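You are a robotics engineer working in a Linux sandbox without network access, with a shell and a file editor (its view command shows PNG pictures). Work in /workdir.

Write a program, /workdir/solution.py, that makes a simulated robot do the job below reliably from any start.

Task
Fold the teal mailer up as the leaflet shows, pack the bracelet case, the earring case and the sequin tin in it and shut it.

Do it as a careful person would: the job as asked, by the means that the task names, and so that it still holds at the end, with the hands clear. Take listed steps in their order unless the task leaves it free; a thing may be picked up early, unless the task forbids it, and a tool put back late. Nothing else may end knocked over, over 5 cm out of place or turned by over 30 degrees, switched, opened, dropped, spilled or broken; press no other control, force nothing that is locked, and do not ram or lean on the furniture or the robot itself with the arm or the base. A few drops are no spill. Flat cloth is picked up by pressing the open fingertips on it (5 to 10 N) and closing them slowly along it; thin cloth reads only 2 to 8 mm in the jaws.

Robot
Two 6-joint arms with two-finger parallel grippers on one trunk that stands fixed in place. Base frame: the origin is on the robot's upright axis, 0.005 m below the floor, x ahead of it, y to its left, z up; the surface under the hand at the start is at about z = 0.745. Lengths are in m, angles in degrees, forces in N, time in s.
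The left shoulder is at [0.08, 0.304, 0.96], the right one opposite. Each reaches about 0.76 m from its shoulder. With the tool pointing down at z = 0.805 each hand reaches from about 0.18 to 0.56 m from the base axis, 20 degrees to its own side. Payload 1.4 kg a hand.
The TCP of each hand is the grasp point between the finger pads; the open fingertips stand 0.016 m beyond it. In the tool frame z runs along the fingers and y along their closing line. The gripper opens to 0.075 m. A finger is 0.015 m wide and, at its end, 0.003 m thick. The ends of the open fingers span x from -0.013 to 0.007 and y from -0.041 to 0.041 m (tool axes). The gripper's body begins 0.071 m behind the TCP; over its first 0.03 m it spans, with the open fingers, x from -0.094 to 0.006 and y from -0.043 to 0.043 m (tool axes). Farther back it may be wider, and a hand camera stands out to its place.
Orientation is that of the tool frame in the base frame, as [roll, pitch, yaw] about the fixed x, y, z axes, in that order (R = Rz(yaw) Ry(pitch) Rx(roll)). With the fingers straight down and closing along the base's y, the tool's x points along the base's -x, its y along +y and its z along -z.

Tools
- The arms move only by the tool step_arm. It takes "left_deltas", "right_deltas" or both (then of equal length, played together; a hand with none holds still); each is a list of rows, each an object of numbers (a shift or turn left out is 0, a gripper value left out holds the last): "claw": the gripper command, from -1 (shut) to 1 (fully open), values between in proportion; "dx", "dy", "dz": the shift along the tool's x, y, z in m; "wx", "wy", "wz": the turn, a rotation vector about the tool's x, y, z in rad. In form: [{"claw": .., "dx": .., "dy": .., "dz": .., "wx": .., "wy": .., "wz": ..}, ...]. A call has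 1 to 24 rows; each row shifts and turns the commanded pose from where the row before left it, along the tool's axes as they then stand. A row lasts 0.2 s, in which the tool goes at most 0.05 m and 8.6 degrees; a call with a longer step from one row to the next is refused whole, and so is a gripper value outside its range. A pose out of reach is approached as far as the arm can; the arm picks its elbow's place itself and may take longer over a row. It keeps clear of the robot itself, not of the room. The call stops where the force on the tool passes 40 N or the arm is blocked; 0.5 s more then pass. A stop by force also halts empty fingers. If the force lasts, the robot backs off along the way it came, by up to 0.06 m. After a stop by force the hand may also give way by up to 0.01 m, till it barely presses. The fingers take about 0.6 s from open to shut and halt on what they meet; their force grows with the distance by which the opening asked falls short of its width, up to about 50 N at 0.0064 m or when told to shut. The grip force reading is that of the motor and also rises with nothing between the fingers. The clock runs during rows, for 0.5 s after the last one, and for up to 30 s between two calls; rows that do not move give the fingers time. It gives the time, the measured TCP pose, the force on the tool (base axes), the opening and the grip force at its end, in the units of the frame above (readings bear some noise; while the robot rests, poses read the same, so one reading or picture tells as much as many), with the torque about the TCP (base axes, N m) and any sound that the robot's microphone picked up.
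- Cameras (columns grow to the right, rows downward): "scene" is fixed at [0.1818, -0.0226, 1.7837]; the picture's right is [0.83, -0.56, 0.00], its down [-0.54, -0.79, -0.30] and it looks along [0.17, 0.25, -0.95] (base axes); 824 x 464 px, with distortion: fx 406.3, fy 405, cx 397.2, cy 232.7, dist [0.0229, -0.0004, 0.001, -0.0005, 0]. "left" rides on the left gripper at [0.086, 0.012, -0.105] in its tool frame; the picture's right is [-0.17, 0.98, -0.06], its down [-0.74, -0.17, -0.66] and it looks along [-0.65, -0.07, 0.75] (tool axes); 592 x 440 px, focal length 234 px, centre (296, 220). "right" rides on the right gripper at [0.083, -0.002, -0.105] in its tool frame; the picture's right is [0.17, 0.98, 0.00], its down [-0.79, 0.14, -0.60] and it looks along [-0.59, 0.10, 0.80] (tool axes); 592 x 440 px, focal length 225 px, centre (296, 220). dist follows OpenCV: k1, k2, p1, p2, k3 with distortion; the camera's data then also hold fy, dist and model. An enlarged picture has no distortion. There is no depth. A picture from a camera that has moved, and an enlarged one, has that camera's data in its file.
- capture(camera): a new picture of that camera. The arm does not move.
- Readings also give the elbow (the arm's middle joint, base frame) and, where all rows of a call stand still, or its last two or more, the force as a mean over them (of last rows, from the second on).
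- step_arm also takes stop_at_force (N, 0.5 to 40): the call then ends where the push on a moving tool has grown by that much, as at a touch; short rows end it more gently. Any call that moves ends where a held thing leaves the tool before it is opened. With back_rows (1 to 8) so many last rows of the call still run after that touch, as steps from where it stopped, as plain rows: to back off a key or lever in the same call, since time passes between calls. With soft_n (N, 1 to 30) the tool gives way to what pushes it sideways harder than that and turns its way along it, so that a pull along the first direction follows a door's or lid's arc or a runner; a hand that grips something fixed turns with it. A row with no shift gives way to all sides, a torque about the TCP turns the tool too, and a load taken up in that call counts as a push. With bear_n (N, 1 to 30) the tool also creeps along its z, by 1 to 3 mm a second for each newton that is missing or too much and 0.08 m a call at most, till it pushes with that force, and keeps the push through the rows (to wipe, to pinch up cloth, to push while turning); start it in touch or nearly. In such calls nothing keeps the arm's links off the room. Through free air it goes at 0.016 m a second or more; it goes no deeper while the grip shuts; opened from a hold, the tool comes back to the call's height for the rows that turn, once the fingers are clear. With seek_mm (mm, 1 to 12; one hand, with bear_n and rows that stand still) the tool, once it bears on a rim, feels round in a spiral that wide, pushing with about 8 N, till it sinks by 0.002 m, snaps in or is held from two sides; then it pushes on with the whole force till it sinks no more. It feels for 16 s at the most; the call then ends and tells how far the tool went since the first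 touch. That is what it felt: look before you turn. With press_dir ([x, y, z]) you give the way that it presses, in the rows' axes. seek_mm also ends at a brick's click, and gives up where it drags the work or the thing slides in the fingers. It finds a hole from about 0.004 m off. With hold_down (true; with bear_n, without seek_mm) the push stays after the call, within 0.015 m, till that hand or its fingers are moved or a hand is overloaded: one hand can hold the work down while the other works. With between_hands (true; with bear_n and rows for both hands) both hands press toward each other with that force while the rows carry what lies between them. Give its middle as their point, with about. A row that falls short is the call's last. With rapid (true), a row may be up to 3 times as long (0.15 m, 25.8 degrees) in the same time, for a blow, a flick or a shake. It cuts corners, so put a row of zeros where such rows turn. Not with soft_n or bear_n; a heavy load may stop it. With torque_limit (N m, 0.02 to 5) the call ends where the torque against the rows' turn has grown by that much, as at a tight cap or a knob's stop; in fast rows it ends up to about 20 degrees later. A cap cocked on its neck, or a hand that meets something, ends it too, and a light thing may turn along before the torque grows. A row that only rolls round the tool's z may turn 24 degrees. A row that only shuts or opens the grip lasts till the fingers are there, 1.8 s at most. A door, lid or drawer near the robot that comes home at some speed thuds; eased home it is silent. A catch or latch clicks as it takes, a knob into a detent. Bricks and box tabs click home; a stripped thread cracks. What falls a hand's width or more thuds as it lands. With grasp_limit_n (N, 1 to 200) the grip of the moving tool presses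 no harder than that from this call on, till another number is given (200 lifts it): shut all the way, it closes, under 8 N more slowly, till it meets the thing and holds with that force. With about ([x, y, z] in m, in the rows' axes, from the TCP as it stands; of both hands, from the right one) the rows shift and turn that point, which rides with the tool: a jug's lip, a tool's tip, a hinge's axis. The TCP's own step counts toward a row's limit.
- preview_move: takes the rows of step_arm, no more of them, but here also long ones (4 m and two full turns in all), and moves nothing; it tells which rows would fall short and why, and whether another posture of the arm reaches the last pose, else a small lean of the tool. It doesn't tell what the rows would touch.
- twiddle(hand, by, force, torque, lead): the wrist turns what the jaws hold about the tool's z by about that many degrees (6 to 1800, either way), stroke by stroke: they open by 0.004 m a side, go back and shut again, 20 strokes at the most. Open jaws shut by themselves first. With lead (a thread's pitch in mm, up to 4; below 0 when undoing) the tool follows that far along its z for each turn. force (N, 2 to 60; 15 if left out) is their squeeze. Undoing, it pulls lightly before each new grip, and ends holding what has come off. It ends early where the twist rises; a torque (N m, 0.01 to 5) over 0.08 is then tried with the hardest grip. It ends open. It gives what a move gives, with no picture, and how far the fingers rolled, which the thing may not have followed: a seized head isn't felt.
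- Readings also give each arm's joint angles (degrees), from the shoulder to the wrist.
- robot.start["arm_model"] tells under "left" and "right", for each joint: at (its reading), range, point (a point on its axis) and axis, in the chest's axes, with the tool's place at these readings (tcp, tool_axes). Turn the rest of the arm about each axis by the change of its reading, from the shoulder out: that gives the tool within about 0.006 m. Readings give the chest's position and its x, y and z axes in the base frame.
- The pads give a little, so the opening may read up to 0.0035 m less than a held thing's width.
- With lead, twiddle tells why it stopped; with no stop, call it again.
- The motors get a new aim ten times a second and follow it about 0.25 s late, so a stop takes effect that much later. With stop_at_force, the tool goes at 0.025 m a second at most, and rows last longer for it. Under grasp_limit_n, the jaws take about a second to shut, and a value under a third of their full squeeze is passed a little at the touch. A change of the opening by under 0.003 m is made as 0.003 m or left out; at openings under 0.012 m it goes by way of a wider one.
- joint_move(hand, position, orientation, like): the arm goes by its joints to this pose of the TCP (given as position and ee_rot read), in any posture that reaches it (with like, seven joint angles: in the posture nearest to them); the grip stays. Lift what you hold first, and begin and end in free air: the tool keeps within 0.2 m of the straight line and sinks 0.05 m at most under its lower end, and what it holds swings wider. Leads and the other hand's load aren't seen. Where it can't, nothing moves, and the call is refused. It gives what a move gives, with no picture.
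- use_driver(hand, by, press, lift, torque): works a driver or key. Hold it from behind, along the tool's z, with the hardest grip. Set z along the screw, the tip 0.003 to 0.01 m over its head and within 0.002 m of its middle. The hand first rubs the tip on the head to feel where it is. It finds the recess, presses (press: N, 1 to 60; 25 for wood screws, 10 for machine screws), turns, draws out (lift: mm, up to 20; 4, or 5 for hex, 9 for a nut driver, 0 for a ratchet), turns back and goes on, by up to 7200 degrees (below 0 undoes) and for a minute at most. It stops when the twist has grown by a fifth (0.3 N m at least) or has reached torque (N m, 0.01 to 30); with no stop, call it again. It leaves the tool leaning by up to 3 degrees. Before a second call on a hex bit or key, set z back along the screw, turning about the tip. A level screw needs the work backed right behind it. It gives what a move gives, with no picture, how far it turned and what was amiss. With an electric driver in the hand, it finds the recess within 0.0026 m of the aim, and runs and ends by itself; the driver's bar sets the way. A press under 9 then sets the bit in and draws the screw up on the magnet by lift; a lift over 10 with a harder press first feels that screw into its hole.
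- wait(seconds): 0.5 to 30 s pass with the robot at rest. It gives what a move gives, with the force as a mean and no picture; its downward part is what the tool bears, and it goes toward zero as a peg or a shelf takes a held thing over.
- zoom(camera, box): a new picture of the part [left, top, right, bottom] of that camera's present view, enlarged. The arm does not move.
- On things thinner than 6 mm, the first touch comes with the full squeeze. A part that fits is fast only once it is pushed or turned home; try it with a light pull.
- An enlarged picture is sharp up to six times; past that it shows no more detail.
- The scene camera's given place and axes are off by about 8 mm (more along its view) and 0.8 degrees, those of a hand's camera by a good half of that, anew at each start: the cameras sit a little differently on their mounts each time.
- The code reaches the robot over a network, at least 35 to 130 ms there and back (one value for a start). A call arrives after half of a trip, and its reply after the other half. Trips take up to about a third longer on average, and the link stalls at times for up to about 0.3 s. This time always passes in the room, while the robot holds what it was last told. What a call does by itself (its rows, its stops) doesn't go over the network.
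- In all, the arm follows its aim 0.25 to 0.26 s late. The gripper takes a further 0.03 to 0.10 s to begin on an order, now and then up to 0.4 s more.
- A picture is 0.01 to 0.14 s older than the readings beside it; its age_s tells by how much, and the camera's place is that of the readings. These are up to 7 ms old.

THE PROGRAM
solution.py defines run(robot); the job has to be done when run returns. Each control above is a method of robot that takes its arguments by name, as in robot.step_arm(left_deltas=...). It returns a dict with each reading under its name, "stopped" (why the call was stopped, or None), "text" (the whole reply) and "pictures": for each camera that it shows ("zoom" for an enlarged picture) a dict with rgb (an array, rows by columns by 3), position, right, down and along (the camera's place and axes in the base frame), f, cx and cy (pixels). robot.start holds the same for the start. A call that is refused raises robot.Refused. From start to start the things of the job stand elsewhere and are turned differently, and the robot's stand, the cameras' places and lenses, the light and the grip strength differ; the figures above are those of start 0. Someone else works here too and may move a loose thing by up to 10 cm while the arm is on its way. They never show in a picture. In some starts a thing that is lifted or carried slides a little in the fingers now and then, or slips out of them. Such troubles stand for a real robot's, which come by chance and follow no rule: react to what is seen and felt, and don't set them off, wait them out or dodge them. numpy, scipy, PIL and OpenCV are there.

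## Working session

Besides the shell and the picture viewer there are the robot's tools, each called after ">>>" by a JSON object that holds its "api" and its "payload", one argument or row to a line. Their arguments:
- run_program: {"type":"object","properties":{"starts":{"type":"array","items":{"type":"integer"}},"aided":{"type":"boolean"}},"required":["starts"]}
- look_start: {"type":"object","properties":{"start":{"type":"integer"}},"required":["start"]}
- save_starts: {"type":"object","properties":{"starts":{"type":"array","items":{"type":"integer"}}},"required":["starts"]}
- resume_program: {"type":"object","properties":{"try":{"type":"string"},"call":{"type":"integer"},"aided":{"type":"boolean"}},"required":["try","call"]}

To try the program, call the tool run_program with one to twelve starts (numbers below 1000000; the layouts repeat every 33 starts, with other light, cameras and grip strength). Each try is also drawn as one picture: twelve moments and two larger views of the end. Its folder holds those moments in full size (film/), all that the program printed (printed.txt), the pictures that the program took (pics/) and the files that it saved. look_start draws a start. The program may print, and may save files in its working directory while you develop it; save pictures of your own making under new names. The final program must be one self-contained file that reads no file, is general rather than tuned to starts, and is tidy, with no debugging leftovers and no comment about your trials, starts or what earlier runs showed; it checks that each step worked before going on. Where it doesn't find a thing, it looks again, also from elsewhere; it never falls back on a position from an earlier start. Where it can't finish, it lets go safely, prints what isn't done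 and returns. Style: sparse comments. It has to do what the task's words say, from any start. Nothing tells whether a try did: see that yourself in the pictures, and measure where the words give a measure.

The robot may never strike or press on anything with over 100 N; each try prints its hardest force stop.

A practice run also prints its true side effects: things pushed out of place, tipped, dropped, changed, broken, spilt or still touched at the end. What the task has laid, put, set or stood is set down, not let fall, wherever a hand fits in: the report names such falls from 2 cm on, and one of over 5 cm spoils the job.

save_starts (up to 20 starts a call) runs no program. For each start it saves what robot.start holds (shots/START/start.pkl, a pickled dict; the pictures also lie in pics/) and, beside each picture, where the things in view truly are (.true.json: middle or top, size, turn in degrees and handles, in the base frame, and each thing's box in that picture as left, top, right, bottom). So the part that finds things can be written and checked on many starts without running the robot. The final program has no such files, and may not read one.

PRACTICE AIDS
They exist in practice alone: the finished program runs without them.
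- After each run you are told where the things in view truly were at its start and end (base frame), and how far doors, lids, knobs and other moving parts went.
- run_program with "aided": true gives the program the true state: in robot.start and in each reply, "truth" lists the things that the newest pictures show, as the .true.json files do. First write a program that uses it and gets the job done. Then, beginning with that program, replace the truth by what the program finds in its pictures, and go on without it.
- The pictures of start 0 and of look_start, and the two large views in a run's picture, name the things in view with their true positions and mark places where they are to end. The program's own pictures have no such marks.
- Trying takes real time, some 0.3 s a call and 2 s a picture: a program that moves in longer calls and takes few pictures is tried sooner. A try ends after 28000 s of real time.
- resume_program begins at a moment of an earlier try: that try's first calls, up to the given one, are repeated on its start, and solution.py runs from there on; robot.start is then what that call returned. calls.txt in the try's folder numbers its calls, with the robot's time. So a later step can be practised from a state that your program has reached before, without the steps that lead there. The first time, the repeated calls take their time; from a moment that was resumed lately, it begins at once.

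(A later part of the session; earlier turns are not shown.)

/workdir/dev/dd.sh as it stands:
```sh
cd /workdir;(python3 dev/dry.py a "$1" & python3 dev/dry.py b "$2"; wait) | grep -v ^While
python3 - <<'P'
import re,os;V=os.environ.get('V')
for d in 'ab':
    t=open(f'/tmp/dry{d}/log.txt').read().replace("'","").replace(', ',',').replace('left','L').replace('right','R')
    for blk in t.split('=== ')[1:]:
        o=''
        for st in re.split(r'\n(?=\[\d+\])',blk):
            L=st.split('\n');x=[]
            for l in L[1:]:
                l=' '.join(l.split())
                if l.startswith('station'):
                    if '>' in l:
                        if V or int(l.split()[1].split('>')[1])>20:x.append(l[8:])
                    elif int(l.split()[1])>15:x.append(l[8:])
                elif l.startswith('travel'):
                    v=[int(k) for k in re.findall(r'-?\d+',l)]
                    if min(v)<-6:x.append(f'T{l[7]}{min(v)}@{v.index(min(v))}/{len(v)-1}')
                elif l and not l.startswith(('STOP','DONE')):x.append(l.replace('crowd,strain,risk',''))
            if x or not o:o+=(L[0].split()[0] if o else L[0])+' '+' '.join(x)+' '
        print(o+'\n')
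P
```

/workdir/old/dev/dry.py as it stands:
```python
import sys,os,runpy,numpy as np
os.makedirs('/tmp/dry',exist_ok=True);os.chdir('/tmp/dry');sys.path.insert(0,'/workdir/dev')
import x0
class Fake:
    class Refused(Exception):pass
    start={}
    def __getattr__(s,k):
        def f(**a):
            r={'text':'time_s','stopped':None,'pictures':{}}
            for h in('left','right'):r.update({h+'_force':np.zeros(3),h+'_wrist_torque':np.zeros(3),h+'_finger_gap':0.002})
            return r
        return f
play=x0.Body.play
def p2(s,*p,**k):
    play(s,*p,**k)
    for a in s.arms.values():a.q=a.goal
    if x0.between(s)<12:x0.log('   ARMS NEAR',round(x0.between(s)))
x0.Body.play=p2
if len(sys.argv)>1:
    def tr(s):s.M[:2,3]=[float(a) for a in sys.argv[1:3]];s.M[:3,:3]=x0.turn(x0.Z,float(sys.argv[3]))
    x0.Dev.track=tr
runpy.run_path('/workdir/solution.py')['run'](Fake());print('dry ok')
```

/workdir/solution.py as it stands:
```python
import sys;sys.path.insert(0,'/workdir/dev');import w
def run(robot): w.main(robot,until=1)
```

```bash
cd /workdir && cp final.py solution.py && time bash dev/dd.sh "[0,4,12]" "[25,30,31]"
```

```text
start 0  [0] box [313 252 -47] [12] 1440>40 L374,236,-45 33 r 32  [ 0 11 18] r: ease1@[0] room3@[4,24] l: [16] grasp l 1,4 [17] grasp l 0,16 [18] grasp l 0,16 

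start 4  [0] box [431 388 -49] [2] TR-12@0/2 [8] 55797>26 L401,220,-131 43>34 L392,256,-122 46>35 L389,256,-127 48 r 50,0  [ 0 46 0] r: ease-3@[7] l: [9] 13757>65 L323,291,-64 BOARD+27 56 r 50,40  [40 11 0] r: ease1@[5] l: [10] BOARD+16 BOARD+7 [11] BOARD+0 [12] 7741>82 L325,183,-83 BOARD+14 67 r 20  [40 10 14] r: ease1@[6] card-2@[0,0] l: arms5@[4,0] [16] grasp l 7,36 [17] grasp l 0,16 [18] grasp l 3,4 [19] 4619>93 L320,216,-64 132 r  [ 18 112 0] r: ease-4@[6] l: 

start 12  [0] box [400 95 -98] [4] FAIL Trouble(the L hand cannot reach [273.0,190.0,796.0]) solve:279<line:347<back:353<leave_front:395<tow:413<tow:41 

start 25  [0] box [ 413 279 -125] [12] 2459>41 L368,243,-49 38 r 32  [ 0 7 28] r: ease2@[0] room-0@[2,14] l: [16] grasp l 32,24 [17] grasp l 0,16 [18] grasp l 0,16 

start 30  [0] box [297 360 -70] [12] 741>51 L380,218,-42 BOARD+12 93>60 L350,255,-59 BOARD+2 57 r 32  [ 0 12 42] r: ease1@[3] room-3@[2,13] l: [16] grasp l 0,16 [17] grasp l 0,16 [18] grasp l 1,24 

start 31  [0] box [ 403 79 -108] [16] grasp r 0,16 [17] grasp r 0,16 [18] grasp r 0,16 

real	5m0.782s
user	7m55.176s
sys	0m26.980s
```

>>> {"api": "run_program", "payload": {
  "starts": [400,401,402,403,404,405,406,407,408,421,426,427]
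}}

```text
start 400: the program ran to its end; ended at 1650 s after 827 calls; force stops 0; side effects: none; picture: runs/152_start400/film.png
truly, at the start (base frame, m): teal mailer middle [0.431, 0.388, 0.744], turned -49.0 degrees; bracelet case middle [0.592, -0.025, 0.76], turned -60.0 degrees; teal mailer inside top [0.434, 0.391, 0.746], turned -49.0 degrees; earring case middle [0.513, 0.022, 0.76], turned 76.0 degrees; sequin tin middle [0.443, 0.087, 0.76], turned 46.0 degrees; teal mailer front wall middle [0.361, 0.327, 0.744], turned to 0.0 degrees (shut 90.0, open 0.0); teal mailer left front ear middle [0.281, 0.419, 0.744], turned to -0.0 degrees (shut 90.0, open 0.0); teal mailer right front ear middle [0.443, 0.236, 0.744], turned to -0.0 degrees (shut 90.0, open 0.0); teal mailer left outer wall middle [0.345, 0.486, 0.744], turned to 0.0 degrees (shut 90.0, open 0.0); teal mailer left wall top middle [0.322, 0.512, 0.744], turned to 0.0 degrees (shut 90.0, open 0.0); teal mailer left inner wall middle [0.299, 0.538, 0.744], turned to 0.0 degrees (shut 90.0, open 0.0); teal mailer right outer wall middle [0.517, 0.291, 0.744], turned to 0.0 degrees (shut 90.0, open 0.0); teal mailer back wall middle [0.501, 0.45, 0.744], turned to -0.0 degrees (shut 90.0, open 0.0); teal mailer left back ear middle [0.419, 0.541, 0.744], turned to 0.0 degrees (shut 90.0, open 0.0); teal mailer right wall top middle [0.54, 0.265, 0.744], turned to 0.0 degrees (shut 90.0, open 0.0); teal mailer right inner wall middle [0.563, 0.239, 0.744], turned to 0.0 degrees (shut 90.0, open 0.0)
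truly, at the end (base frame, m): teal mailer left wall top middle [0.331, 0.333, 0.807], turned to 90.2 degrees (shut 90.0, open 0.0); teal mailer left outer wall middle [0.33, 0.336, 0.776], turned to 89.6 degrees (shut 90.0, open 0.0); teal mailer left inner wall middle [0.332, 0.329, 0.776], turned to 89.1 degrees (shut 90.0, open 0.0); teal mailer left lid wing middle [0.334, 0.324, 0.782], turned to 93.3 degrees (shut 90.0, open 0.0); teal mailer left front ear middle [0.298, 0.323, 0.775], turned to 89.5 degrees (shut 90.0, open 0.0); teal mailer lid middle [0.358, 0.242, 0.805], turned to 91.0 degrees (shut 90.0, open 0.0); teal mailer back wall middle [0.416, 0.259, 0.776], turned to 91.2 degrees (shut 90.0, open 0.0); teal mailer tuck flap middle [0.301, 0.225, 0.775], turned to 88.6 degrees (shut 90.0, open 0.0); teal mailer front wall middle [0.299, 0.224, 0.776], turned to 89.2 degrees (shut 90.0, open 0.0)
truly, parts that move: teal mailer front wall turns from 90 (shut) to 0 (open) degrees: 0 at the start, 0 to 155 on the way, 89.2 at the end; teal mailer left front ear turns from 90 (shut) to 0 (open) degrees: -0 at the start, -49.9 to 155.3 on the way, 89.5 at the end; teal mailer right front ear turns from 90 (shut) to 0 (open) degrees: -0 at the start, -49.9 to 143 on the way, 89.5 at the end; teal mailer left outer wall turns from 90 (shut) to 0 (open) degrees: 0 at the start, -1.6 to 90.4 on the way, 89.6 at the end; teal mailer left wall top turns from 90 (shut) to 0 (open) degrees: 0 at the start, -1.4 to 100.6 on the way, 90.2 at the end; teal mailer left inner wall turns from 90 (shut) to 0 (open) degrees: 0 at the start, -0.7 to 109.6 on the way, 89.1 at the end; teal mailer right outer wall turns from 90 (shut) to 0 (open) degrees: 0 at the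 start, -1.1 to 90.4 on the way, 89.6 at the end; teal mailer back wall turns from 90 (shut) to 0 (open) degrees: -0 at the start, -0.1 to 155.4 on the way, 91.2 at the end
The mailer is packed and shut.

start 401: the program ran to its end; ended at 1413 s after 728 calls; force stops 0; side effects: none; picture: runs/152_start401/film.png
truly, at the start (base frame, m): teal mailer middle [0.438, 0.118, 0.737], turned -114.0 degrees; bracelet case middle [0.47, -0.264, 0.753], turned 171.0 degrees; teal mailer inside top [0.442, 0.116, 0.739], turned -114.0 degrees; earring case middle [0.352, -0.247, 0.753], turned -33.0 degrees; sequin tin middle [0.288, -0.221, 0.753], turned 109.0 degrees; order board middle [0.381, -0.24, 0.74], turned -98.0 degrees; teal mailer front wall middle [0.353, 0.156, 0.737], turned to 0.0 degrees (shut 90.0, open 0.0); teal mailer right front ear middle [0.304, 0.044, 0.737], turned to -0.0 degrees (shut 90.0, open 0.0); teal mailer right inner wall middle [0.356, -0.064, 0.737], turned to 0.0 degrees (shut 90.0, open 0.0); teal mailer right outer wall middle [0.384, -0.001, 0.737], turned to 0.0 degrees (shut 90.0, open 0.0); teal mailer right wall top middle [0.37, -0.032, 0.737], turned to 0.0 degrees (shut 90.0, open 0.0); teal mailer right back ear middle [0.471, -0.032, 0.737], turned to 0.0 degrees (shut 90.0, open 0.0); teal mailer left front ear middle [0.405, 0.267, 0.737], turned to -0.0 degrees (shut 90.0, open 0.0); teal mailer right lid wing middle [0.561, -0.059, 0.737], turned to 0.0 degrees (shut 90.0, open 0.0); teal mailer back wall middle [0.523, 0.079, 0.737], turned to -0.0 degrees (shut 90.0, open 0.0); teal mailer left outer wall middle [0.492, 0.236, 0.737], turned to 0.0 degrees (shut 90.0, open 0.0)
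truly, at the end (base frame, m): teal mailer middle [0.405, 0.082, 0.737], turned -83.0 degrees; order board middle [0.382, -0.24, 0.74], turned -98.0 degrees; teal mailer right wall top middle [0.417, -0.013, 0.8], turned to 91.6 degrees (shut 90.0, open 0.0); teal mailer left wall top middle [0.393, 0.176, 0.8], turned to 89.3 degrees (shut 90.0, open 0.0); teal mailer right front ear middle [0.383, -0.017, 0.768], turned to 89.5 degrees (shut 90.0, open 0.0)
truly, parts that move: teal mailer front wall turns from 90 (shut) to 0 (open) degrees: 0 at the start, 0 to 150 on the way, 89.2 at the end; teal mailer right front ear turns from 90 (shut) to 0 (open) degrees: -0 at the start, -32 to 155.8 on the way, 89.5 at the end; teal mailer right inner wall turns from 90 (shut) to 0 (open) degrees: 0 at the start, 0 to 111.2 on the way, 87.8 at the end; teal mailer right outer wall turns from 90 (shut) to 0 (open) degrees: 0 at the start, -0.1 to 90.4 on the way, 89.6 at the end; teal mailer right wall top turns from 90 (shut) to 0 (open) degrees: 0 at the start, -0.6 to 99.6 on the way, 91.6 at the end; teal mailer right back ear turns from 90 (shut) to 0 (open) degrees: 0 at the start, -45.7 to 155.3 on the way, 89.5 at the end; teal mailer left front ear turns from 90 (shut) to 0 (open) degrees: -0 at the start, -32 to 153.4 on the way, 89.5 at the end; teal mailer right lid wing turns from 90 (shut) to 0 (open) degrees: 0 at the start, 0 to 172 on the way, 93.4 at the end
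The mailer is packed and shut.

start 402: the program ran to its end; ended at 1576 s after 830 calls; force stops 0; side effects: none; picture: runs/152_start402/film.png
truly, at the start (base frame, m): teal mailer middle [0.407, 0.087, 0.748], turned -100.0 degrees; bracelet case middle [0.309, -0.118, 0.765], turned 21.0 degrees; teal mailer inside top [0.411, 0.086, 0.749], turned -100.0 degrees; earring case middle [0.409, -0.137, 0.765], turned -26.0 degrees; sequin tin middle [0.497, -0.183, 0.765], turned -108.0 degrees; teal mailer front wall middle [0.316, 0.104, 0.748], turned to 0.0 degrees (shut 90.0, open 0.0); teal mailer right front ear middle [0.295, -0.017, 0.748], turned to -0.0 degrees (shut 90.0, open 0.0); order board middle [0.384, -0.146, 0.752], turned 69.0 degrees; teal mailer right inner wall middle [0.371, -0.109, 0.748], turned to -0.0 degrees (shut 90.0, open 0.0); teal mailer right wall top middle [0.377, -0.075, 0.748], turned to -0.0 degrees (shut 90.0, open 0.0); teal mailer right outer wall middle [0.384, -0.041, 0.748], turned to 0.0 degrees (shut 90.0, open 0.0); teal mailer left front ear middle [0.339, 0.224, 0.748], turned to -0.0 degrees (shut 90.0, open 0.0); teal mailer left outer wall middle [0.431, 0.215, 0.748], turned to -0.0 degrees (shut 90.0, open 0.0); teal mailer back wall middle [0.499, 0.07, 0.748], turned to 0.0 degrees (shut 90.0, open 0.0); teal mailer right back ear middle [0.475, -0.05, 0.748], turned to 0.0 degrees (shut 90.0, open 0.0); teal mailer left wall top middle [0.437, 0.249, 0.748], turned to -0.0 degrees (shut 90.0, open 0.0)
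truly, at the end (base frame, m): teal mailer middle [0.399, 0.089, 0.748], turned -85.0 degrees; order board middle [0.372, -0.141, 0.751], turned 70.0 degrees; teal mailer right wall top middle [0.407, -0.006, 0.811], turned to 89.1 degrees (shut 90.0, open 0.0); teal mailer right front ear middle [0.373, -0.009, 0.778], turned to 89.5 degrees (shut 90.0, open 0.0); teal mailer right outer wall middle [0.407, -0.009, 0.78], turned to 89.6 degrees (shut 90.0, open 0.0); teal mailer right inner wall middle [0.407, -0.002, 0.78], turned to 90.2 degrees (shut 90.0, open 0.0); teal mailer right lid wing middle [0.406, 0.003, 0.785], turned to 93.2 degrees (shut 90.0, open 0.0); teal mailer left wall top middle [0.391, 0.184, 0.811], turned to 90.0 degrees (shut 90.0, open 0.0)
truly, parts that move: teal mailer front wall turns from 90 (shut) to 0 (open) degrees: 0 at the start, 0 to 147.4 on the way, 89.2 at the end; teal mailer right front ear turns from 90 (shut) to 0 (open) degrees: -0 at the start, -23.8 to 155 on the way, 89.5 at the end; teal mailer right inner wall turns from 90 (shut) to 0 (open) degrees: -0 at the start, -0.1 to 112.3 on the way, 90.2 at the end; teal mailer right wall top turns from 90 (shut) to 0 (open) degrees: -0 at the start, -1.5 to 90.3 on the way, 89.1 at the end; teal mailer right outer wall turns from 90 (shut) to 0 (open) degrees: 0 at the start, 0 to 90.4 on the way, 89.6 at the end; teal mailer left front ear turns from 90 (shut) to 0 (open) degrees: -0 at the start, -23.8 to 153.9 on the way, 89.5 at the end; teal mailer left outer wall turns from 90 (shut) to 0 (open) degrees: -0 at the start, -0.1 to 90.4 on the way, 89.6 at the end; teal mailer back wall turns from 90 (shut) to 0 (open) degrees: 0 at the start, 0 to 153.3 on the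 way, 91.2 at the end
The mailer is packed and shut.

start 403: the program ran to its end; ended at 1541 s after 781 calls; force stops 0; side effects: none; picture: runs/152_start403/film.png
truly, at the start (base frame, m): teal mailer middle [0.391, 0.213, 0.735], turned -75.0 degrees; bracelet case middle [0.577, -0.14, 0.751], turned -32.0 degrees; teal mailer inside top [0.395, 0.214, 0.737], turned -75.0 degrees; earring case middle [0.465, -0.141, 0.751], turned -67.0 degrees; sequin tin middle [0.374, -0.126, 0.751], turned 77.0 degrees; teal mailer front wall middle [0.301, 0.189, 0.735], turned to 0.0 degrees (shut 90.0, open 0.0); teal mailer right front ear middle [0.333, 0.071, 0.735], turned to -0.0 degrees (shut 90.0, open 0.0); order board middle [0.486, -0.13, 0.738], turned -105.0 degrees; teal mailer right inner wall middle [0.442, 0.02, 0.735], turned to 0.0 degrees (shut 90.0, open 0.0); teal mailer right outer wall middle [0.424, 0.087, 0.735], turned to 0.0 degrees (shut 90.0, open 0.0); teal mailer right wall top middle [0.433, 0.054, 0.735], turned to 0.0 degrees (shut 90.0, open 0.0); teal mailer left front ear middle [0.271, 0.308, 0.735], turned to -0.0 degrees (shut 90.0, open 0.0); teal mailer back wall middle [0.481, 0.237, 0.735], turned to -0.0 degrees (shut 90.0, open 0.0); teal mailer left outer wall middle [0.357, 0.338, 0.735], turned to 0.0 degrees (shut 90.0, open 0.0); teal mailer right back ear middle [0.511, 0.118, 0.735], turned to 0.0 degrees (shut 90.0, open 0.0); teal mailer left wall top middle [0.348, 0.372, 0.735], turned to 0.0 degrees (shut 90.0, open 0.0)
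truly, at the end (base frame, m): teal mailer middle [0.374, 0.114, 0.735], turned -82.0 degrees; order board middle [0.487, -0.128, 0.738], turned -105.0 degrees; teal mailer right wall top middle [0.388, 0.02, 0.798], turned to 90.6 degrees (shut 90.0, open 0.0); teal mailer right front ear middle [0.354, 0.015, 0.766], turned to 89.5 degrees (shut 90.0, open 0.0); teal mailer right outer wall middle [0.389, 0.017, 0.767], turned to 89.6 degrees (shut 90.0, open 0.0); teal mailer right inner wall middle [0.387, 0.024, 0.767], turned to 88.7 degrees (shut 90.0, open 0.0); teal mailer right lid wing middle [0.387, 0.03, 0.772], turned to 93.6 degrees (shut 90.0, open 0.0); teal mailer left wall top middle [0.36, 0.208, 0.798], turned to 88.6 degrees (shut 90.0, open 0.0); teal mailer left outer wall middle [0.359, 0.212, 0.767], turned to 89.6 degrees (shut 90.0, open 0.0); teal mailer left front ear middle [0.326, 0.203, 0.766], turned to 89.5 degrees (shut 90.0, open 0.0); teal mailer left lid wing middle [0.361, 0.199, 0.772], turned to 93.7 degrees (shut 90.0, open 0.0)
truly, parts that move: teal mailer front wall turns from 90 (shut) to 0 (open) degrees: 0 at the start, 0 to 159.7 on the way, 89.2 at the end; teal mailer right front ear turns from 90 (shut) to 0 (open) degrees: -0 at the start, -65.3 to 153.4 on the way, 89.5 at the end; teal mailer right inner wall turns from 90 (shut) to 0 (open) degrees: 0 at the start, -3.2 to 111.1 on the way, 88.7 at the end; teal mailer right outer wall turns from 90 (shut) to 0 (open) degrees: 0 at the start, 0 to 90.4 on the way, 89.6 at the end; teal mailer right wall top turns from 90 (shut) to 0 (open) degrees: 0 at the start, -1.5 to 103 on the way, 90.6 at the end; teal mailer left front ear turns from 90 (shut) to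 0 (open) degrees: -0 at the start, -65.3 to 155.7 on the way, 89.5 at the end; teal mailer back wall turns from 90 (shut) to 0 (open) degrees: -0 at the start, -0.1 to 158.6 on the way, 91.2 at the end; teal mailer left outer wall turns from 90 (shut) to 0 (open) degrees: 0 at the start, -0.1 to 90.5 on the way, 89.6 at the end
The mailer is packed and shut.

start 404: the program ran to its end; ended at 1485 s after 762 calls; force stops 0; side effects: none; picture: runs/152_start404/film.png
truly, at the start (base frame, m): teal mailer middle [0.342, 0.377, 0.739], turned -92.0 degrees; bracelet case middle [0.446, -0.092, 0.755], turned 143.0 degrees; teal mailer inside top [0.346, 0.377, 0.74], turned -92.0 degrees; earring case middle [0.344, -0.093, 0.755], turned -27.0 degrees; sequin tin middle [0.272, -0.1, 0.755], turned -166.0 degrees; teal mailer front wall middle [0.249, 0.379, 0.739], turned to 0.0 degrees (shut 90.0, open 0.0); teal mailer right outer wall middle [0.339, 0.247, 0.739], turned to 0.0 degrees (shut 90.0, open 0.0); teal mailer back wall middle [0.435, 0.374, 0.739], turned to -0.0 degrees (shut 90.0, open 0.0); teal mailer right front ear middle [0.247, 0.257, 0.739], turned to -0.0 degrees (shut 90.0, open 0.0); teal mailer right wall top middle [0.338, 0.212, 0.739], turned to 0.0 degrees (shut 90.0, open 0.0); teal mailer right back ear middle [0.431, 0.252, 0.739], turned to 0.0 degrees (shut 90.0, open 0.0); teal mailer left outer wall middle [0.346, 0.507, 0.739], turned to 0.0 degrees (shut 90.0, open 0.0); order board middle [0.366, -0.101, 0.742], turned -84.0 degrees; teal mailer left front ear middle [0.254, 0.502, 0.739], turned to -0.0 degrees (shut 90.0, open 0.0); teal mailer right inner wall middle [0.337, 0.178, 0.739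], turned to 0.0 degrees (shut 90.0, open 0.0); teal mailer left back ear middle [0.437, 0.497, 0.739], turned to 0.0 degrees (shut 90.0, open 0.0)
truly, at the end (base frame, m): order board middle [0.366, -0.1, 0.742], turned -84.0 degrees; teal mailer left wall top middle [0.334, 0.206, 0.802], turned to 90.8 degrees (shut 90.0, open 0.0); teal mailer right front ear middle [0.381, 0.018, 0.769], turned to 89.5 degrees (shut 90.0, open 0.0); polishing cloth middle [0.428, 0.854, 0.755], its own corners [[0.473, 0.934, 0.738], [0.421, 0.937, 0.745], [0.413, 0.758, 0.738], [0.511, 0.847, 0.75]], 29% lying open; teal mailer right wall top middle [0.413, 0.032, 0.801], turned to 92.5 degrees (shut 90.0, open 0.0); teal mailer left outer wall middle [0.332, 0.209, 0.77], turned to 89.6 degrees (shut 90.0, open 0.0); teal mailer right outer wall middle [0.414, 0.029, 0.77], turned to 89.6 degrees (shut 90.0, open 0.0); teal mailer left inner wall middle [0.335, 0.202, 0.77], turned to 88.5 degrees (shut 90.0, open 0.0); teal mailer left lid wing middle [0.337, 0.198, 0.776], turned to 90.1 degrees (shut 90.0, open 0.0); teal mailer right inner wall middle [0.411, 0.036, 0.77], turned to 86.9 degrees (shut 90.0, open 0.0); teal mailer right lid wing middle [0.409, 0.041, 0.776], turned to 93.6 degrees (shut 90.0, open 0.0); teal mailer left front ear middle [0.303, 0.191, 0.769], turned to 89.5 degrees (shut 90.0, open 0.0)
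truly, parts that move: teal mailer front wall turns from 90 (shut) to 0 (open) degrees: 0 at the start, 0 to 152.5 on the way, 89.2 at the end; teal mailer right outer wall turns from 90 (shut) to 0 (open) degrees: 0 at the start, 0 to 90.4 on the way, 89.6 at the end; teal mailer back wall turns from 90 (shut) to 0 (open) degrees: -0 at the start, -0.1 to 148.4 on the way, 91.2 at the end; teal mailer right front ear turns from 90 (shut) to 0 (open) degrees: -0 at the start, -41.7 to 153.7 on the way, 89.5 at the end; teal mailer right wall top turns from 90 (shut) to 0 (open) degrees: 0 at the start, -0.6 to 103.5 on the way, 92.5 at the end; teal mailer right back ear turns from 90 (shut) to 0 (open) degrees: 0 at the start, -34.6 to 156.4 on the way, 89.6 at the end; teal mailer left outer wall turns from 90 (shut) to 0 (open) degrees: 0 at the start, -0.1 to 90.4 on the way, 89.6 at the end; teal mailer left front ear turns from 90 (shut) to 0 (open) degrees: -0 at the start, -41.7 to 154.3 on the way, 89.5 at the end
While trying to start the tuck flap: an arm fell short.
The mailer is packed and shut.

start 405: the program ran to its end; ended at 1332 s after 714 calls; force stops 0; side effects: none; picture: runs/152_start405/film.png
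truly, at the start (base frame, m): teal mailer middle [0.413, -0.024, 0.743], turned -92.0 degrees; bracelet case middle [0.477, -0.352, 0.76], turned -71.0 degrees; teal mailer inside top [0.417, -0.024, 0.745], turned -92.0 degrees; earring case middle [0.396, -0.314, 0.76], turned -4.0 degrees; sequin tin middle [0.317, -0.267, 0.76], turned 167.0 degrees; teal mailer front wall middle [0.321, -0.021, 0.743], turned to 0.0 degrees (shut 90.0, open 0.0); teal mailer left front ear middle [0.326, 0.101, 0.743], turned to 0.0 degrees (shut 90.0, open 0.0); teal mailer right front ear middle [0.318, -0.144, 0.743], turned to -0.0 degrees (shut 90.0, open 0.0); teal mailer left outer wall middle [0.417, 0.106, 0.743], turned to 0.0 degrees (shut 90.0, open 0.0); teal mailer right outer wall middle [0.409, -0.154, 0.743], turned to 0.0 degrees (shut 90.0, open 0.0); order board middle [0.423, -0.313, 0.747], turned -124.0 degrees; teal mailer right inner wall middle [0.407, -0.223, 0.743], turned to -0.0 degrees (shut 90.0, open 0.0); teal mailer left wall top middle [0.419, 0.141, 0.743], turned to -0.0 degrees (shut 90.0, open 0.0); teal mailer right wall top middle [0.408, -0.189, 0.743], turned to -0.0 degrees (shut 90.0, open 0.0); teal mailer back wall middle [0.507, -0.027, 0.743], turned to -0.0 degrees (shut 90.0, open 0.0); teal mailer left inner wall middle [0.42, 0.175, 0.743], turned to -0.0 degrees (shut 90.0, open 0.0)
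truly, at the end (base frame, m): teal mailer middle [0.392, 0.071, 0.743], turned -90.0 degrees; bracelet case middle [0.427, 0.073, 0.753], turned 90.0 degrees; teal mailer inside top [0.396, 0.071, 0.745], turned -90.0 degrees; earring case middle [0.373, 0.039, 0.753], turned 92.0 degrees; sequin tin middle [0.318, -0.258, 0.759], turned 165.0 degrees; order board middle [0.423, -0.308, 0.746], turned -126.0 degrees; polishing cloth middle [0.617, 0.6, 0.76], its own corners [[0.676, 0.672, 0.742], [0.625, 0.684, 0.749], [0.584, 0.51, 0.742], [0.699, 0.577, 0.754]], 29% lying open; teal mailer left lid wing middle [0.465, 0.181, 0.866], turned to 0.1 degrees (shut 90.0, open 0.0); teal mailer left wall top middle [0.392, 0.166, 0.806], turned to 89.2 degrees (shut 90.0, open 0.0)
truly, parts that move: teal mailer front wall turns from 90 (shut) to 0 (open) degrees: 0 at the start, 0 to 149.3 on the way, 89.7 at the end; teal mailer left front ear turns from 90 (shut) to 0 (open) degrees: 0 at the start, -29.9 to 152.9 on the way, 89.5 at the end; teal mailer right front ear turns from 90 (shut) to 0 (open) degrees: -0 at the start, -29.9 to 153.6 on the way, 89.5 at the end; teal mailer left outer wall turns from 90 (shut) to 0 (open) degrees: 0 at the start, -0.1 to 90.5 on the way, 89.6 at the end; teal mailer right outer wall turns from 90 (shut) to 0 (open) degrees: 0 at the start, -0.1 to 90.4 on the way, 89.6 at the end; teal mailer right inner wall turns from 90 (shut) to 0 (open) degrees: -0 at the start, -2.5 to 111 on the way, 88.7 at the end; teal mailer left wall top turns from 90 (shut) to 0 (open) degrees: -0 at the start, -1.2 to 105.1 on the way, 89.2 at the end; teal mailer right wall top turns from 90 (shut) to 0 (open) degrees: -0 at the start,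 -0.9 to 95.7 on the way, 90.7 at the end
While trying to pack the sequin tin: the sequin tin is not in sight.
While trying to pack the sequin tin: the sequin tin is not in sight.
While trying to pack the sequin tin: the sequin tin is not in sight.
While trying to pack the sequin tin: the sequin tin is not in sight.
While trying to pack the sequin tin: the sequin tin is not in sight.
While trying to pack the sequin tin: the sequin tin is not in sight.
While trying to pack the sequin tin: the sequin tin is not in sight.
While trying to pack the sequin tin: the sequin tin has moved.
Not done: pack the sequin tin, fold the right wing, fold the left wing, fold the tuck flap, shut the lid.

start 406: the program ran to its end; ended at 1469 s after 766 calls; force stops 0; side effects: none; picture: runs/152_start406/film.png
truly, at the start (base frame, m): teal mailer middle [0.418, 0.217, 0.735], turned -80.0 degrees; bracelet case middle [0.507, -0.218, 0.751], turned 131.0 degrees; teal mailer inside top [0.422, 0.217, 0.737], turned -80.0 degrees; earring case middle [0.461, -0.131, 0.751], turned 104.0 degrees; sequin tin middle [0.406, -0.085, 0.751], turned 108.0 degrees; teal mailer front wall middle [0.327, 0.201, 0.735], turned to 0.0 degrees (shut 90.0, open 0.0); teal mailer right front ear middle [0.349, 0.08, 0.735], turned to -0.0 degrees (shut 90.0, open 0.0); order board middle [0.464, -0.162, 0.738], turned -142.0 degrees; teal mailer right outer wall middle [0.44, 0.089, 0.735], turned to 0.0 degrees (shut 90.0, open 0.0); teal mailer right wall top middle [0.446, 0.054, 0.735], turned to 0.0 degrees (shut 90.0, open 0.0); teal mailer left front ear middle [0.307, 0.322, 0.735], turned to -0.0 degrees (shut 90.0, open 0.0); teal mailer right inner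 wall middle [0.452, 0.021, 0.735], turned to 0.0 degrees (shut 90.0, open 0.0); teal mailer right back ear middle [0.529, 0.112, 0.735], turned to 0.0 degrees (shut 90.0, open 0.0); teal mailer back wall middle [0.51, 0.233, 0.735], turned to -0.0 degrees (shut 90.0, open 0.0); teal mailer left outer wall middle [0.396, 0.345, 0.735], turned to 0.0 degrees (shut 90.0, open 0.0); teal mailer left wall top middle [0.39, 0.379, 0.735], turned to 0.0 degrees (shut 90.0, open 0.0)
truly, at the end (base frame, m): order board middle [0.464, -0.162, 0.738], turned -142.0 degrees; teal mailer left wall top middle [0.401, 0.195, 0.798], turned to 89.5 degrees (shut 90.0, open 0.0); teal mailer right wall top middle [0.434, 0.007, 0.798], turned to 91.8 degrees (shut 90.0, open 0.0); teal mailer right front ear middle [0.4, 0.002, 0.766], turned to 89.5 degrees (shut 90.0, open 0.0); teal mailer left outer wall middle [0.401, 0.198, 0.767], turned to 89.6 degrees (shut 90.0, open 0.0); teal mailer left front ear middle [0.367, 0.189, 0.766], turned to 89.5 degrees (shut 90.0, open 0.0); teal mailer right outer wall middle [0.434, 0.004, 0.767], turned to 89.6 degrees (shut 90.0, open 0.0); teal mailer left inner wall middle [0.402, 0.191, 0.767], turned to 89.9 degrees (shut 90.0, open 0.0); teal mailer right inner wall middle [0.433, 0.011, 0.767], turned to 87.5 degrees (shut 90.0, open 0.0); teal mailer left lid wing middle [0.403, 0.187, 0.772], turned to 90.8 degrees (shut 90.0, open 0.0); teal mailer right lid wing middle [0.432, 0.017, 0.772], turned to 93.8 degrees (shut 90.0, open 0.0)
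truly, parts that move: teal mailer front wall turns from 90 (shut) to 0 (open) degrees: 0 at the start, 0 to 150.9 on the way, 89.2 at the end; teal mailer right front ear turns from 90 (shut) to 0 (open) degrees: -0 at the start, -36 to 153 on the way, 89.5 at the end; teal mailer right outer wall turns from 90 (shut) to 0 (open) degrees: 0 at the start, 0 to 90.4 on the way, 89.6 at the end; teal mailer right wall top turns from 90 (shut) to 0 (open) degrees: 0 at the start, -1.5 to 99.3 on the way, 91.8 at the end; teal mailer left front ear turns from 90 (shut) to 0 (open) degrees: -0 at the start, -36 to 154.3 on the way, 89.5 at the end; teal mailer right inner wall turns from 90 (shut) to 0 (open) degrees: 0 at the start, -2 to 111.1 on the way, 87.5 at the end; teal mailer right back ear turns from 90 (shut) to 0 (open) degrees: 0 at the start, -69.5 to 154.7 on the way, 89.5 at the end; teal mailer back wall turns from 90 (shut) to 0 (open) degrees: -0 at the start, -0 to 158.6 on the way, 91.2 at the end
The mailer is packed and shut.

start 407: the program ran to its end; ended at 1505 s after 789 calls; force stops 0; side effects: none; picture: runs/152_start407/film.png
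truly, at the start (base frame, m): teal mailer middle [0.358, 0.213, 0.738], turned -69.0 degrees; bracelet case middle [0.398, -0.19, 0.754], turned 161.0 degrees; teal mailer inside top [0.362, 0.215, 0.74], turned -69.0 degrees; earring case middle [0.323, -0.123, 0.754], turned 38.0 degrees; sequin tin middle [0.265, -0.056, 0.754], turned 96.0 degrees; teal mailer front wall middle [0.272, 0.18, 0.738], turned to 0.0 degrees (shut 90.0, open 0.0); teal mailer right outer wall middle [0.405, 0.092, 0.738], turned to 0.0 degrees (shut 90.0, open 0.0); teal mailer back wall middle [0.445, 0.247, 0.738], turned to -0.0 degrees (shut 90.0, open 0.0); teal mailer right front ear middle [0.317, 0.066, 0.738], turned to -0.0 degrees (shut 90.0, open 0.0); teal mailer right wall top middle [0.418, 0.059, 0.738], turned to 0.0 degrees (shut 90.0, open 0.0); order board middle [0.338, -0.119, 0.741], turned -131.0 degrees; teal mailer left outer wall middle [0.312, 0.335, 0.738], turned to 0.0 degrees (shut 90.0, open 0.0); teal mailer right back ear middle [0.488, 0.132, 0.738], turned to 0.0 degrees (shut 90.0, open 0.0); teal mailer left front ear middle [0.229, 0.295, 0.738], turned to -0.0 degrees (shut 90.0, open 0.0); teal mailer right inner wall middle [0.43, 0.027, 0.738], turned to 0.0 degrees (shut 90.0, open 0.0); teal mailer left back ear middle [0.4, 0.36, 0.738], turned to 0.0 degrees (shut 90.0, open 0.0)
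truly, at the end (base frame, m): teal mailer middle [0.388, 0.165, 0.738], turned -88.0 degrees; order board middle [0.338, -0.119, 0.741], turned -131.0 degrees; teal mailer left wall top middle [0.385, 0.26, 0.801], turned to 90.0 degrees (shut 90.0, open 0.0); teal mailer left front ear middle [0.35, 0.259, 0.769], turned to 89.5 degrees (shut 90.0, open 0.0); teal mailer left outer wall middle [0.385, 0.263, 0.77], turned to 89.6 degrees (shut 90.0, open 0.0); teal mailer left inner wall middle [0.385, 0.256, 0.77], turned to 89.3 degrees (shut 90.0, open 0.0); teal mailer left lid wing middle [0.385, 0.25, 0.776], turned to 92.9 degrees (shut 90.0, open 0.0); polishing cloth middle [0.534, 0.812, 0.754], its own corners [[0.588, 0.887, 0.737], [0.537, 0.896, 0.744], [0.508, 0.72, 0.737], [0.616, 0.797, 0.75]], 29% lying open; teal mailer right wall top middle [0.39, 0.069, 0.801], turned to 90.2 degrees (shut 90.0, open 0.0); teal mailer lid middle [0.388, 0.165, 0.799], turned to 91.0 degrees (shut 90.0, open 0.0)
truly, parts that move: teal mailer front wall turns from 90 (shut) to 0 (open) degrees: 0 at the start, 0 to 151.8 on the way, 89.2 at the end; teal mailer right outer wall turns from 90 (shut) to 0 (open) degrees: 0 at the start, -0.1 to 90.4 on the way, 89.6 at the end; teal mailer back wall turns from 90 (shut) to 0 (open) degrees: -0 at the start, -0 to 159.6 on the way, 91.2 at the end; teal mailer right front ear turns from 90 (shut) to 0 (open) degrees: -0 at the start, -39.2 to 153.6 on the way, 89.5 at the end; teal mailer right wall top turns from 90 (shut) to 0 (open) degrees: 0 at the start, -1.5 to 101 on the way, 90.2 at the end; teal mailer left outer wall turns from 90 (shut) to 0 (open) degrees: 0 at the start, -0.1 to 90.4 on the way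, 89.6 at the end; teal mailer right back ear turns from 90 (shut) to 0 (open) degrees: 0 at the start, -72.7 to 151.7 on the way, 89.5 at the end; teal mailer left front ear turns from 90 (shut) to 0 (open) degrees: -0 at the start, -39.2 to 157.2 on the way, 89.5 at the end
The mailer is packed and shut.

start 408: the program ran to its end; ended at 1532 s after 810 calls; force stops 1, the hardest at 40 N; side effects: none; picture: runs/152_start408/film.png
truly, at the start (base frame, m): teal mailer middle [0.4, 0.095, 0.742], turned -98.0 degrees; bracelet case middle [0.498, -0.207, 0.758], turned 96.0 degrees; teal mailer inside top [0.404, 0.094, 0.744], turned -98.0 degrees; earring case middle [0.388, -0.193, 0.758], turned 134.0 degrees; sequin tin middle [0.317, -0.218, 0.758], turned -92.0 degrees; order board middle [0.418, -0.208, 0.745], turned -89.0 degrees; teal mailer right inner wall middle [0.373, -0.103, 0.742], turned to 0.0 degrees (shut 90.0, open 0.0); teal mailer front wall middle [0.308, 0.107, 0.742], turned to 0.0 degrees (shut 90.0, open 0.0); teal mailer right wall top middle [0.378, -0.069, 0.742], turned to 0.0 degrees (shut 90.0, open 0.0); teal mailer left front ear middle [0.326, 0.228, 0.742], turned to -0.0 degrees (shut 90.0, open 0.0); teal mailer right front ear middle [0.293, -0.014, 0.742], turned to -0.0 degrees (shut 90.0, open 0.0); teal mailer right outer wall middle [0.383, -0.034, 0.742], turned to 0.0 degrees (shut 90.0, open 0.0); teal mailer left outer wall middle [0.418, 0.223, 0.742], turned to 0.0 degrees (shut 90.0, open 0.0); teal mailer right back ear middle [0.474, -0.039, 0.742], turned to 0.0 degrees (shut 90.0, open 0.0); teal mailer left wall top middle [0.422, 0.258, 0.742], turned to 0.0 degrees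 (shut 90.0, open 0.0); teal mailer back wall middle [0.492, 0.082, 0.742], turned to -0.0 degrees (shut 90.0, open 0.0)
truly, at the end (base frame, m): teal mailer middle [0.4, 0.068, 0.742], turned -93.0 degrees; order board middle [0.418, -0.208, 0.745], turned -89.0 degrees; teal mailer right wall top middle [0.396, -0.027, 0.805], turned to 91.8 degrees (shut 90.0, open 0.0); teal mailer right front ear middle [0.361, -0.025, 0.773], turned to 89.5 degrees (shut 90.0, open 0.0); teal mailer right outer wall middle [0.396, -0.03, 0.774], turned to 89.6 degrees (shut 90.0, open 0.0); teal mailer right inner wall middle [0.396, -0.023, 0.774], turned to 87.5 degrees (shut 90.0, open 0.0); teal mailer right lid wing middle [0.397, -0.017, 0.779], turned to 93.3 degrees (shut 90.0, open 0.0); teal mailer left wall top middle [0.405, 0.164, 0.805], turned to 88.6 degrees (shut 90.0, open 0.0)
truly, parts that move: teal mailer right inner wall turns from 90 (shut) to 0 (open) degrees: 0 at the start, -2.6 to 111 on the way, 87.5 at the end; teal mailer front wall turns from 90 (shut) to 0 (open) degrees: 0 at the start, 0 to 149.5 on the way, 89.2 at the end; teal mailer right wall top turns from 90 (shut) to 0 (open) degrees: 0 at the start, -0.7 to 104.9 on the way, 91.8 at the end; teal mailer left front ear turns from 90 (shut) to 0 (open) degrees: -0 at the start, -30 to 152.5 on the way, 89.5 at the end; teal mailer right front ear turns from 90 (shut) to 0 (open) degrees: -0 at the start, -30 to 154.3 on the way, 89.5 at the end; teal mailer right outer wall turns from 90 (shut) to 0 (open) degrees: 0 at the start, 0 to 90.4 on the way, 89.6 at the end; teal mailer left outer wall turns from 90 (shut) to 0 (open) degrees: 0 at the start, -0.1 to 90.5 on the way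, 89.6 at the end; teal mailer right back ear turns from 90 (shut) to 0 (open) degrees: 0 at the start, -69.6 to 157.2 on the way, 89.5 at the end
While trying to start the front wall: stopped in row 3 (left hand): the force on the tool passed its limit at 40 N (the readings are from after the stop); the commanded pose is now the measured one.
The mailer is packed and shut.

start 421: the program ran to its end; ended at 1437 s after 762 calls; force stops 0; side effects: none; picture: runs/152_start421/film.png
truly, at the start (base frame, m): teal mailer middle [0.413, 0.279, 0.748], turned -125.0 degrees; bracelet case middle [0.558, -0.04, 0.764], turned -39.0 degrees; teal mailer inside top [0.416, 0.276, 0.75], turned -125.0 degrees; earring case middle [0.465, -0.018, 0.764], turned 59.0 degrees; sequin tin middle [0.369, -0.036, 0.764], turned 58.0 degrees; teal mailer right front ear middle [0.267, 0.232, 0.748], turned to -0.0 degrees (shut 90.0, open 0.0); teal mailer right outer wall middle [0.338, 0.173, 0.748], turned to 0.0 degrees (shut 90.0, open 0.0); teal mailer front wall middle [0.337, 0.333, 0.748], turned to 0.0 degrees (shut 90.0, open 0.0); teal mailer right wall top middle [0.317, 0.144, 0.748], turned to 0.0 degrees (shut 90.0, open 0.0); teal mailer right inner wall middle [0.297, 0.117, 0.748], turned to 0.0 degrees (shut 90.0, open 0.0); teal mailer right back ear middle [0.417, 0.126, 0.748], turned to 0.0 degrees (shut 90.0, open 0.0); teal mailer back wall middle [0.489, 0.225, 0.748], turned to -0.0 degrees (shut 90.0, open 0.0); order board middle [0.478, -0.032, 0.751], turned -96.0 degrees; teal mailer left front ear middle [0.409, 0.432, 0.748], turned to -0.0 degrees (shut 90.0, open 0.0); teal mailer left outer wall middle [0.488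, 0.385, 0.748], turned to 0.0 degrees (shut 90.0, open 0.0); teal mailer right lid wing middle [0.5, 0.081, 0.748], turned to 0.0 degrees (shut 90.0, open 0.0)
truly, at the end (base frame, m): teal mailer middle [0.33, 0.166, 0.748], turned -68.0 degrees; teal mailer left wall top middle [0.294, 0.254, 0.811], turned to 90.5 degrees (shut 90.0, open 0.0); teal mailer left outer wall middle [0.293, 0.257, 0.78], turned to 89.6 degrees (shut 90.0, open 0.0); teal mailer left inner wall middle [0.296, 0.251, 0.78], turned to 88.8 degrees (shut 90.0, open 0.0); teal mailer left lid wing middle [0.298, 0.245, 0.785], turned to 93.4 degrees (shut 90.0, open 0.0); teal mailer left front ear middle [0.262, 0.241, 0.779], turned to 89.5 degrees (shut 90.0, open 0.0); order board middle [0.478, -0.032, 0.751], turned -96.0 degrees; teal mailer right front ear middle [0.333, 0.064, 0.779], turned to 89.5 degrees (shut 90.0, open 0.0); teal mailer right wall top middle [0.365, 0.077, 0.811], turned to 90.7 degrees (shut 90.0, open 0.0); teal mailer right outer wall middle [0.366, 0.074, 0.78], turned to 89.6 degrees (shut 90.0, open 0.0); polishing cloth middle [0.482, 0.882, 0.764], its own corners [[0.524, 0.964, 0.747], [0.472, 0.965, 0.754], [0.47, 0.786, 0.747], [0.565, 0.879, 0.76]], 29% lying open; teal mailer lid middle [0.33, 0.166, 0.809], turned to 91.0 degrees (shut 90.0, open 0.0); teal mailer right inner wall middle [0.363, 0.081, 0.78], turned to 88.7 degrees (shut 90.0, open 0.0); teal mailer right lid wing middle [0.361, 0.086, 0.785], turned to 93.7 degrees (shut 90.0, open 0.0); teal mailer back wall middle [0.386, 0.188, 0.78], turned to 91.2 degrees (shut 90.0, open 0.0)
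truly, parts that move: teal mailer right front ear turns from 90 (shut) to 0 (open) degrees: -0 at the start, -31.7 to 153 on the way, 89.5 at the end; teal mailer right outer wall turns from 90 (shut) to 0 (open) degrees: 0 at the start, -0.2 to 90.4 on the way, 89.6 at the end; teal mailer front wall turns from 90 (shut) to 0 (open) degrees: 0 at the start, 0 to 149.8 on the way, 89.2 at the end; teal mailer right wall top turns from 90 (shut) to 0 (open) degrees: 0 at the start, -1.1 to 95.8 on the way, 90.7 at the end; teal mailer right inner wall turns from 90 (shut) to 0 (open) degrees: 0 at the start, 0 to 111 on the way, 88.7 at the end; teal mailer right back ear turns from 90 (shut) to 0 (open) degrees: 0 at the start, -59.4 to 156.9 on the way, 89.5 at the end; teal mailer back wall turns from 90 (shut) to 0 (open) degrees: -0 at the start, -0.1 to 155.5 on the way, 91.2 at the end; teal mailer left front ear turns from 90 (shut) to 0 (open) degrees: -0 at the start, -31.7 to 155.3 on the way, 89.5 at the end
The mailer is packed and shut.

start 426: the program ran to its end; ended at 1549 s after 823 calls; force stops 0; side effects: none; picture: runs/152_start426/film.png
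truly, at the start (base frame, m): teal mailer middle [0.297, 0.36, 0.745], turned -70.0 degrees; bracelet case middle [0.388, -0.035, 0.761], turned 15.0 degrees; teal mailer inside top [0.3, 0.362, 0.746], turned -70.0 degrees; earring case middle [0.5, -0.006, 0.761], turned 77.0 degrees; sequin tin middle [0.568, 0.001, 0.761], turned 180.0 degrees; teal mailer right outer wall middle [0.342, 0.239, 0.745], turned to 0.0 degrees (shut 90.0, open 0.0); teal mailer right front ear middle [0.253, 0.214, 0.745], turned to -0.0 degrees (shut 90.0, open 0.0); order board middle [0.478, -0.023, 0.748], turned 107.0 degrees; teal mailer right wall top middle [0.354, 0.206, 0.745], turned to 0.0 degrees (shut 90.0, open 0.0); teal mailer front wall middle [0.21, 0.328, 0.745], turned to 0.0 degrees (shut 90.0, open 0.0); teal mailer right inner wall middle [0.366, 0.174, 0.745], turned to 0.0 degrees (shut 90.0, open 0.0); teal mailer right back ear middle [0.425, 0.278, 0.745], turned to 0.0 degrees (shut 90.0, open 0.0); teal mailer back wall middle [0.384, 0.393, 0.745], turned to -0.0 degrees (shut 90.0, open 0.0); teal mailer left front ear middle [0.168, 0.443, 0.745], turned to -0.0 degrees (shut 90.0, open 0.0); teal mailer left outer wall middle [0.251, 0.482, 0.745], turned to 0.0 degrees (shut 90.0, open 0.0); teal mailer right lid wing middle [0.509, 0.322, 0.745], turned to 0.0 degrees (shut 90.0, open 0.0)
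truly, at the end (base frame, m): teal mailer middle [0.369, 0.123, 0.745], turned -72.0 degrees; teal mailer right front ear middle [0.366, 0.022, 0.775], turned to 89.5 degrees (shut 90.0, open 0.0); teal mailer right wall top middle [0.399, 0.033, 0.808], turned to 91.1 degrees (shut 90.0, open 0.0); teal mailer left wall top middle [0.34, 0.214, 0.808], turned to 89.5 degrees (shut 90.0, open 0.0); teal mailer right outer wall middle [0.4, 0.029, 0.776], turned to 89.6 degrees (shut 90.0, open 0.0); teal mailer left outer wall middle [0.339, 0.217, 0.776], turned to 89.6 degrees (shut 90.0, open 0.0); teal mailer right inner wall middle [0.398, 0.036, 0.777], turned to 88.2 degrees (shut 90.0, open 0.0); teal mailer left inner wall middle [0.341, 0.21, 0.777], turned to 89.8 degrees (shut 90.0, open 0.0); teal mailer right lid wing middle [0.396, 0.044, 0.782], turned to 98.8 degrees (shut 90.0, open 0.0); order board middle [0.478, -0.021, 0.748], turned 107.0 degrees; teal mailer left lid wing middle [0.343, 0.204, 0.782], turned to 93.3 degrees (shut 90.0, open 0.0); teal mailer left front ear middle [0.307, 0.203, 0.775], turned to 89.5 degrees (shut 90.0, open 0.0); polishing cloth middle [0.368, 0.905, 0.761], its own corners [[0.399, 0.992, 0.744], [0.347, 0.987, 0.751], [0.368, 0.809, 0.744], [0.451, 0.913, 0.756]], 29% lying open
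truly, parts that move: teal mailer right outer wall turns from 90 (shut) to 0 (open) degrees: 0 at the start, 0 to 90.4 on the way, 89.6 at the end; teal mailer right front ear turns from 90 (shut) to 0 (open) degrees: -0 at the start, -40 to 151.5 on the way, 89.5 at the end; teal mailer right wall top turns from 90 (shut) to 0 (open) degrees: 0 at the start, -1.4 to 105.7 on the way, 91.1 at the end; teal mailer front wall turns from 90 (shut) to 0 (open) degrees: 0 at the start, 0 to 152 on the way, 89.2 at the end; teal mailer right inner wall turns from 90 (shut) to 0 (open) degrees: 0 at the start, -3.3 to 111.2 on the way, 88.2 at the end; teal mailer right back ear turns from 90 (shut) to 0 (open) degrees: 0 at the start, -73.1 to 154.4 on the way, 89.6 at the end; teal mailer back wall turns from 90 (shut) to 0 (open) degrees: -0 at the start, -0.1 to 159.7 on the way, 91.2 at the end; teal mailer left front ear turns from 90 (shut) to 0 (open) degrees: -0 at the start, -40 to 154.8 on the way, 89.5 at the end
While trying to pack the sequin tin: the sequin tin has moved.
The mailer is packed and shut.

start 427: the program ran to its end; ended at 1914 s after 933 calls; force stops 0; side effects: none; picture: runs/152_start427/film.png
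truly, at the start (base frame, m): teal mailer middle [0.403, 0.079, 0.732], turned -108.0 degrees; bracelet case middle [0.464, -0.286, 0.748], turned 151.0 degrees; teal mailer inside top [0.407, 0.078, 0.734], turned -108.0 degrees; earring case middle [0.365, -0.242, 0.748], turned -115.0 degrees; sequin tin middle [0.281, -0.215, 0.748], turned 130.0 degrees; teal mailer front wall middle [0.315, 0.108, 0.732], turned to 0.0 degrees (shut 90.0, open 0.0); order board middle [0.376, -0.254, 0.735], turned -123.0 degrees; teal mailer right inner wall middle [0.34, -0.11, 0.732], turned to 0.0 degrees (shut 90.0, open 0.0); teal mailer left front ear middle [0.355, 0.224, 0.732], turned to -0.0 degrees (shut 90.0, open 0.0); teal mailer right front ear middle [0.278, -0.008, 0.732], turned to -0.0 degrees (shut 90.0, open 0.0); teal mailer right wall top middle [0.351, -0.077, 0.732], turned to 0.0 degrees (shut 90.0, open 0.0); teal mailer left outer wall middle [0.444, 0.202, 0.732], turned to 0.0 degrees (shut 90.0, open 0.0); teal mailer right outer wall middle [0.362, -0.044, 0.732], turned to 0.0 degrees (shut 90.0, open 0.0); teal mailer back wall middle [0.492, 0.05, 0.732], turned to -0.0 degrees (shut 90.0, open 0.0); teal mailer left wall top middle [0.455, 0.236, 0.732], turned to 0.0 degrees (shut 90.0, open 0.0); teal mailer right back ear middle [0.452, -0.066, 0.732], turned to 0.0 degrees (shut 90.0, open 0.0)
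truly, at the end (base frame, m): teal mailer middle [0.47, 0.068, 0.732], turned -87.0 degrees; sequin tin middle [0.433, 0.104, 0.742], turned -157.0 degrees; order board middle [0.376, -0.254, 0.735], turned -123.0 degrees
truly, parts that move: teal mailer front wall turns from 90 (shut) to 0 (open) degrees: 0 at the start, 0 to 152.2 on the way, 90.7 at the end; teal mailer right inner wall turns from 90 (shut) to 0 (open) degrees: 0 at the start, -4.8 to 116.1 on the way, 86.7 at the end; teal mailer left front ear turns from 90 (shut) to 0 (open) degrees: -0 at the start, -40.5 to 151.6 on the way, 89.5 at the end; teal mailer right front ear turns from 90 (shut) to 0 (open) degrees: -0 at the start, -40.5 to 155.2 on the way, 89.5 at the end; teal mailer right wall top turns from 90 (shut) to 0 (open) degrees: 0 at the start, -1.1 to 103.6 on the way, 92.6 at the end; teal mailer left outer wall turns from 90 (shut) to 0 (open) degrees: 0 at the start, -0.1 to 90.4 on the way, 89.6 at the end; teal mailer right outer wall turns from 90 (shut) to 0 (open) degrees: 0 at the start, 0 to 90.4 on the way, 89.6 at the end; teal mailer back wall turns from 90 (shut) to 0 (open) degrees: -0 at the start, -0.1 to 152.6 on the way, 91.1 at the end
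While trying to start the front wall: the fingers do not catch the flap.
While trying to lock the left wall: an arm fell short.
While trying to shut the lid: a finger is caught on the lid's crease.
While trying to shut the lid: the jaws missed the card.
While trying to shut the lid: the jaws missed the card.
While trying to shut the lid: the jaws missed the card.
While trying to shut the lid: the jaws missed the card.
Not done: shut the lid.
```

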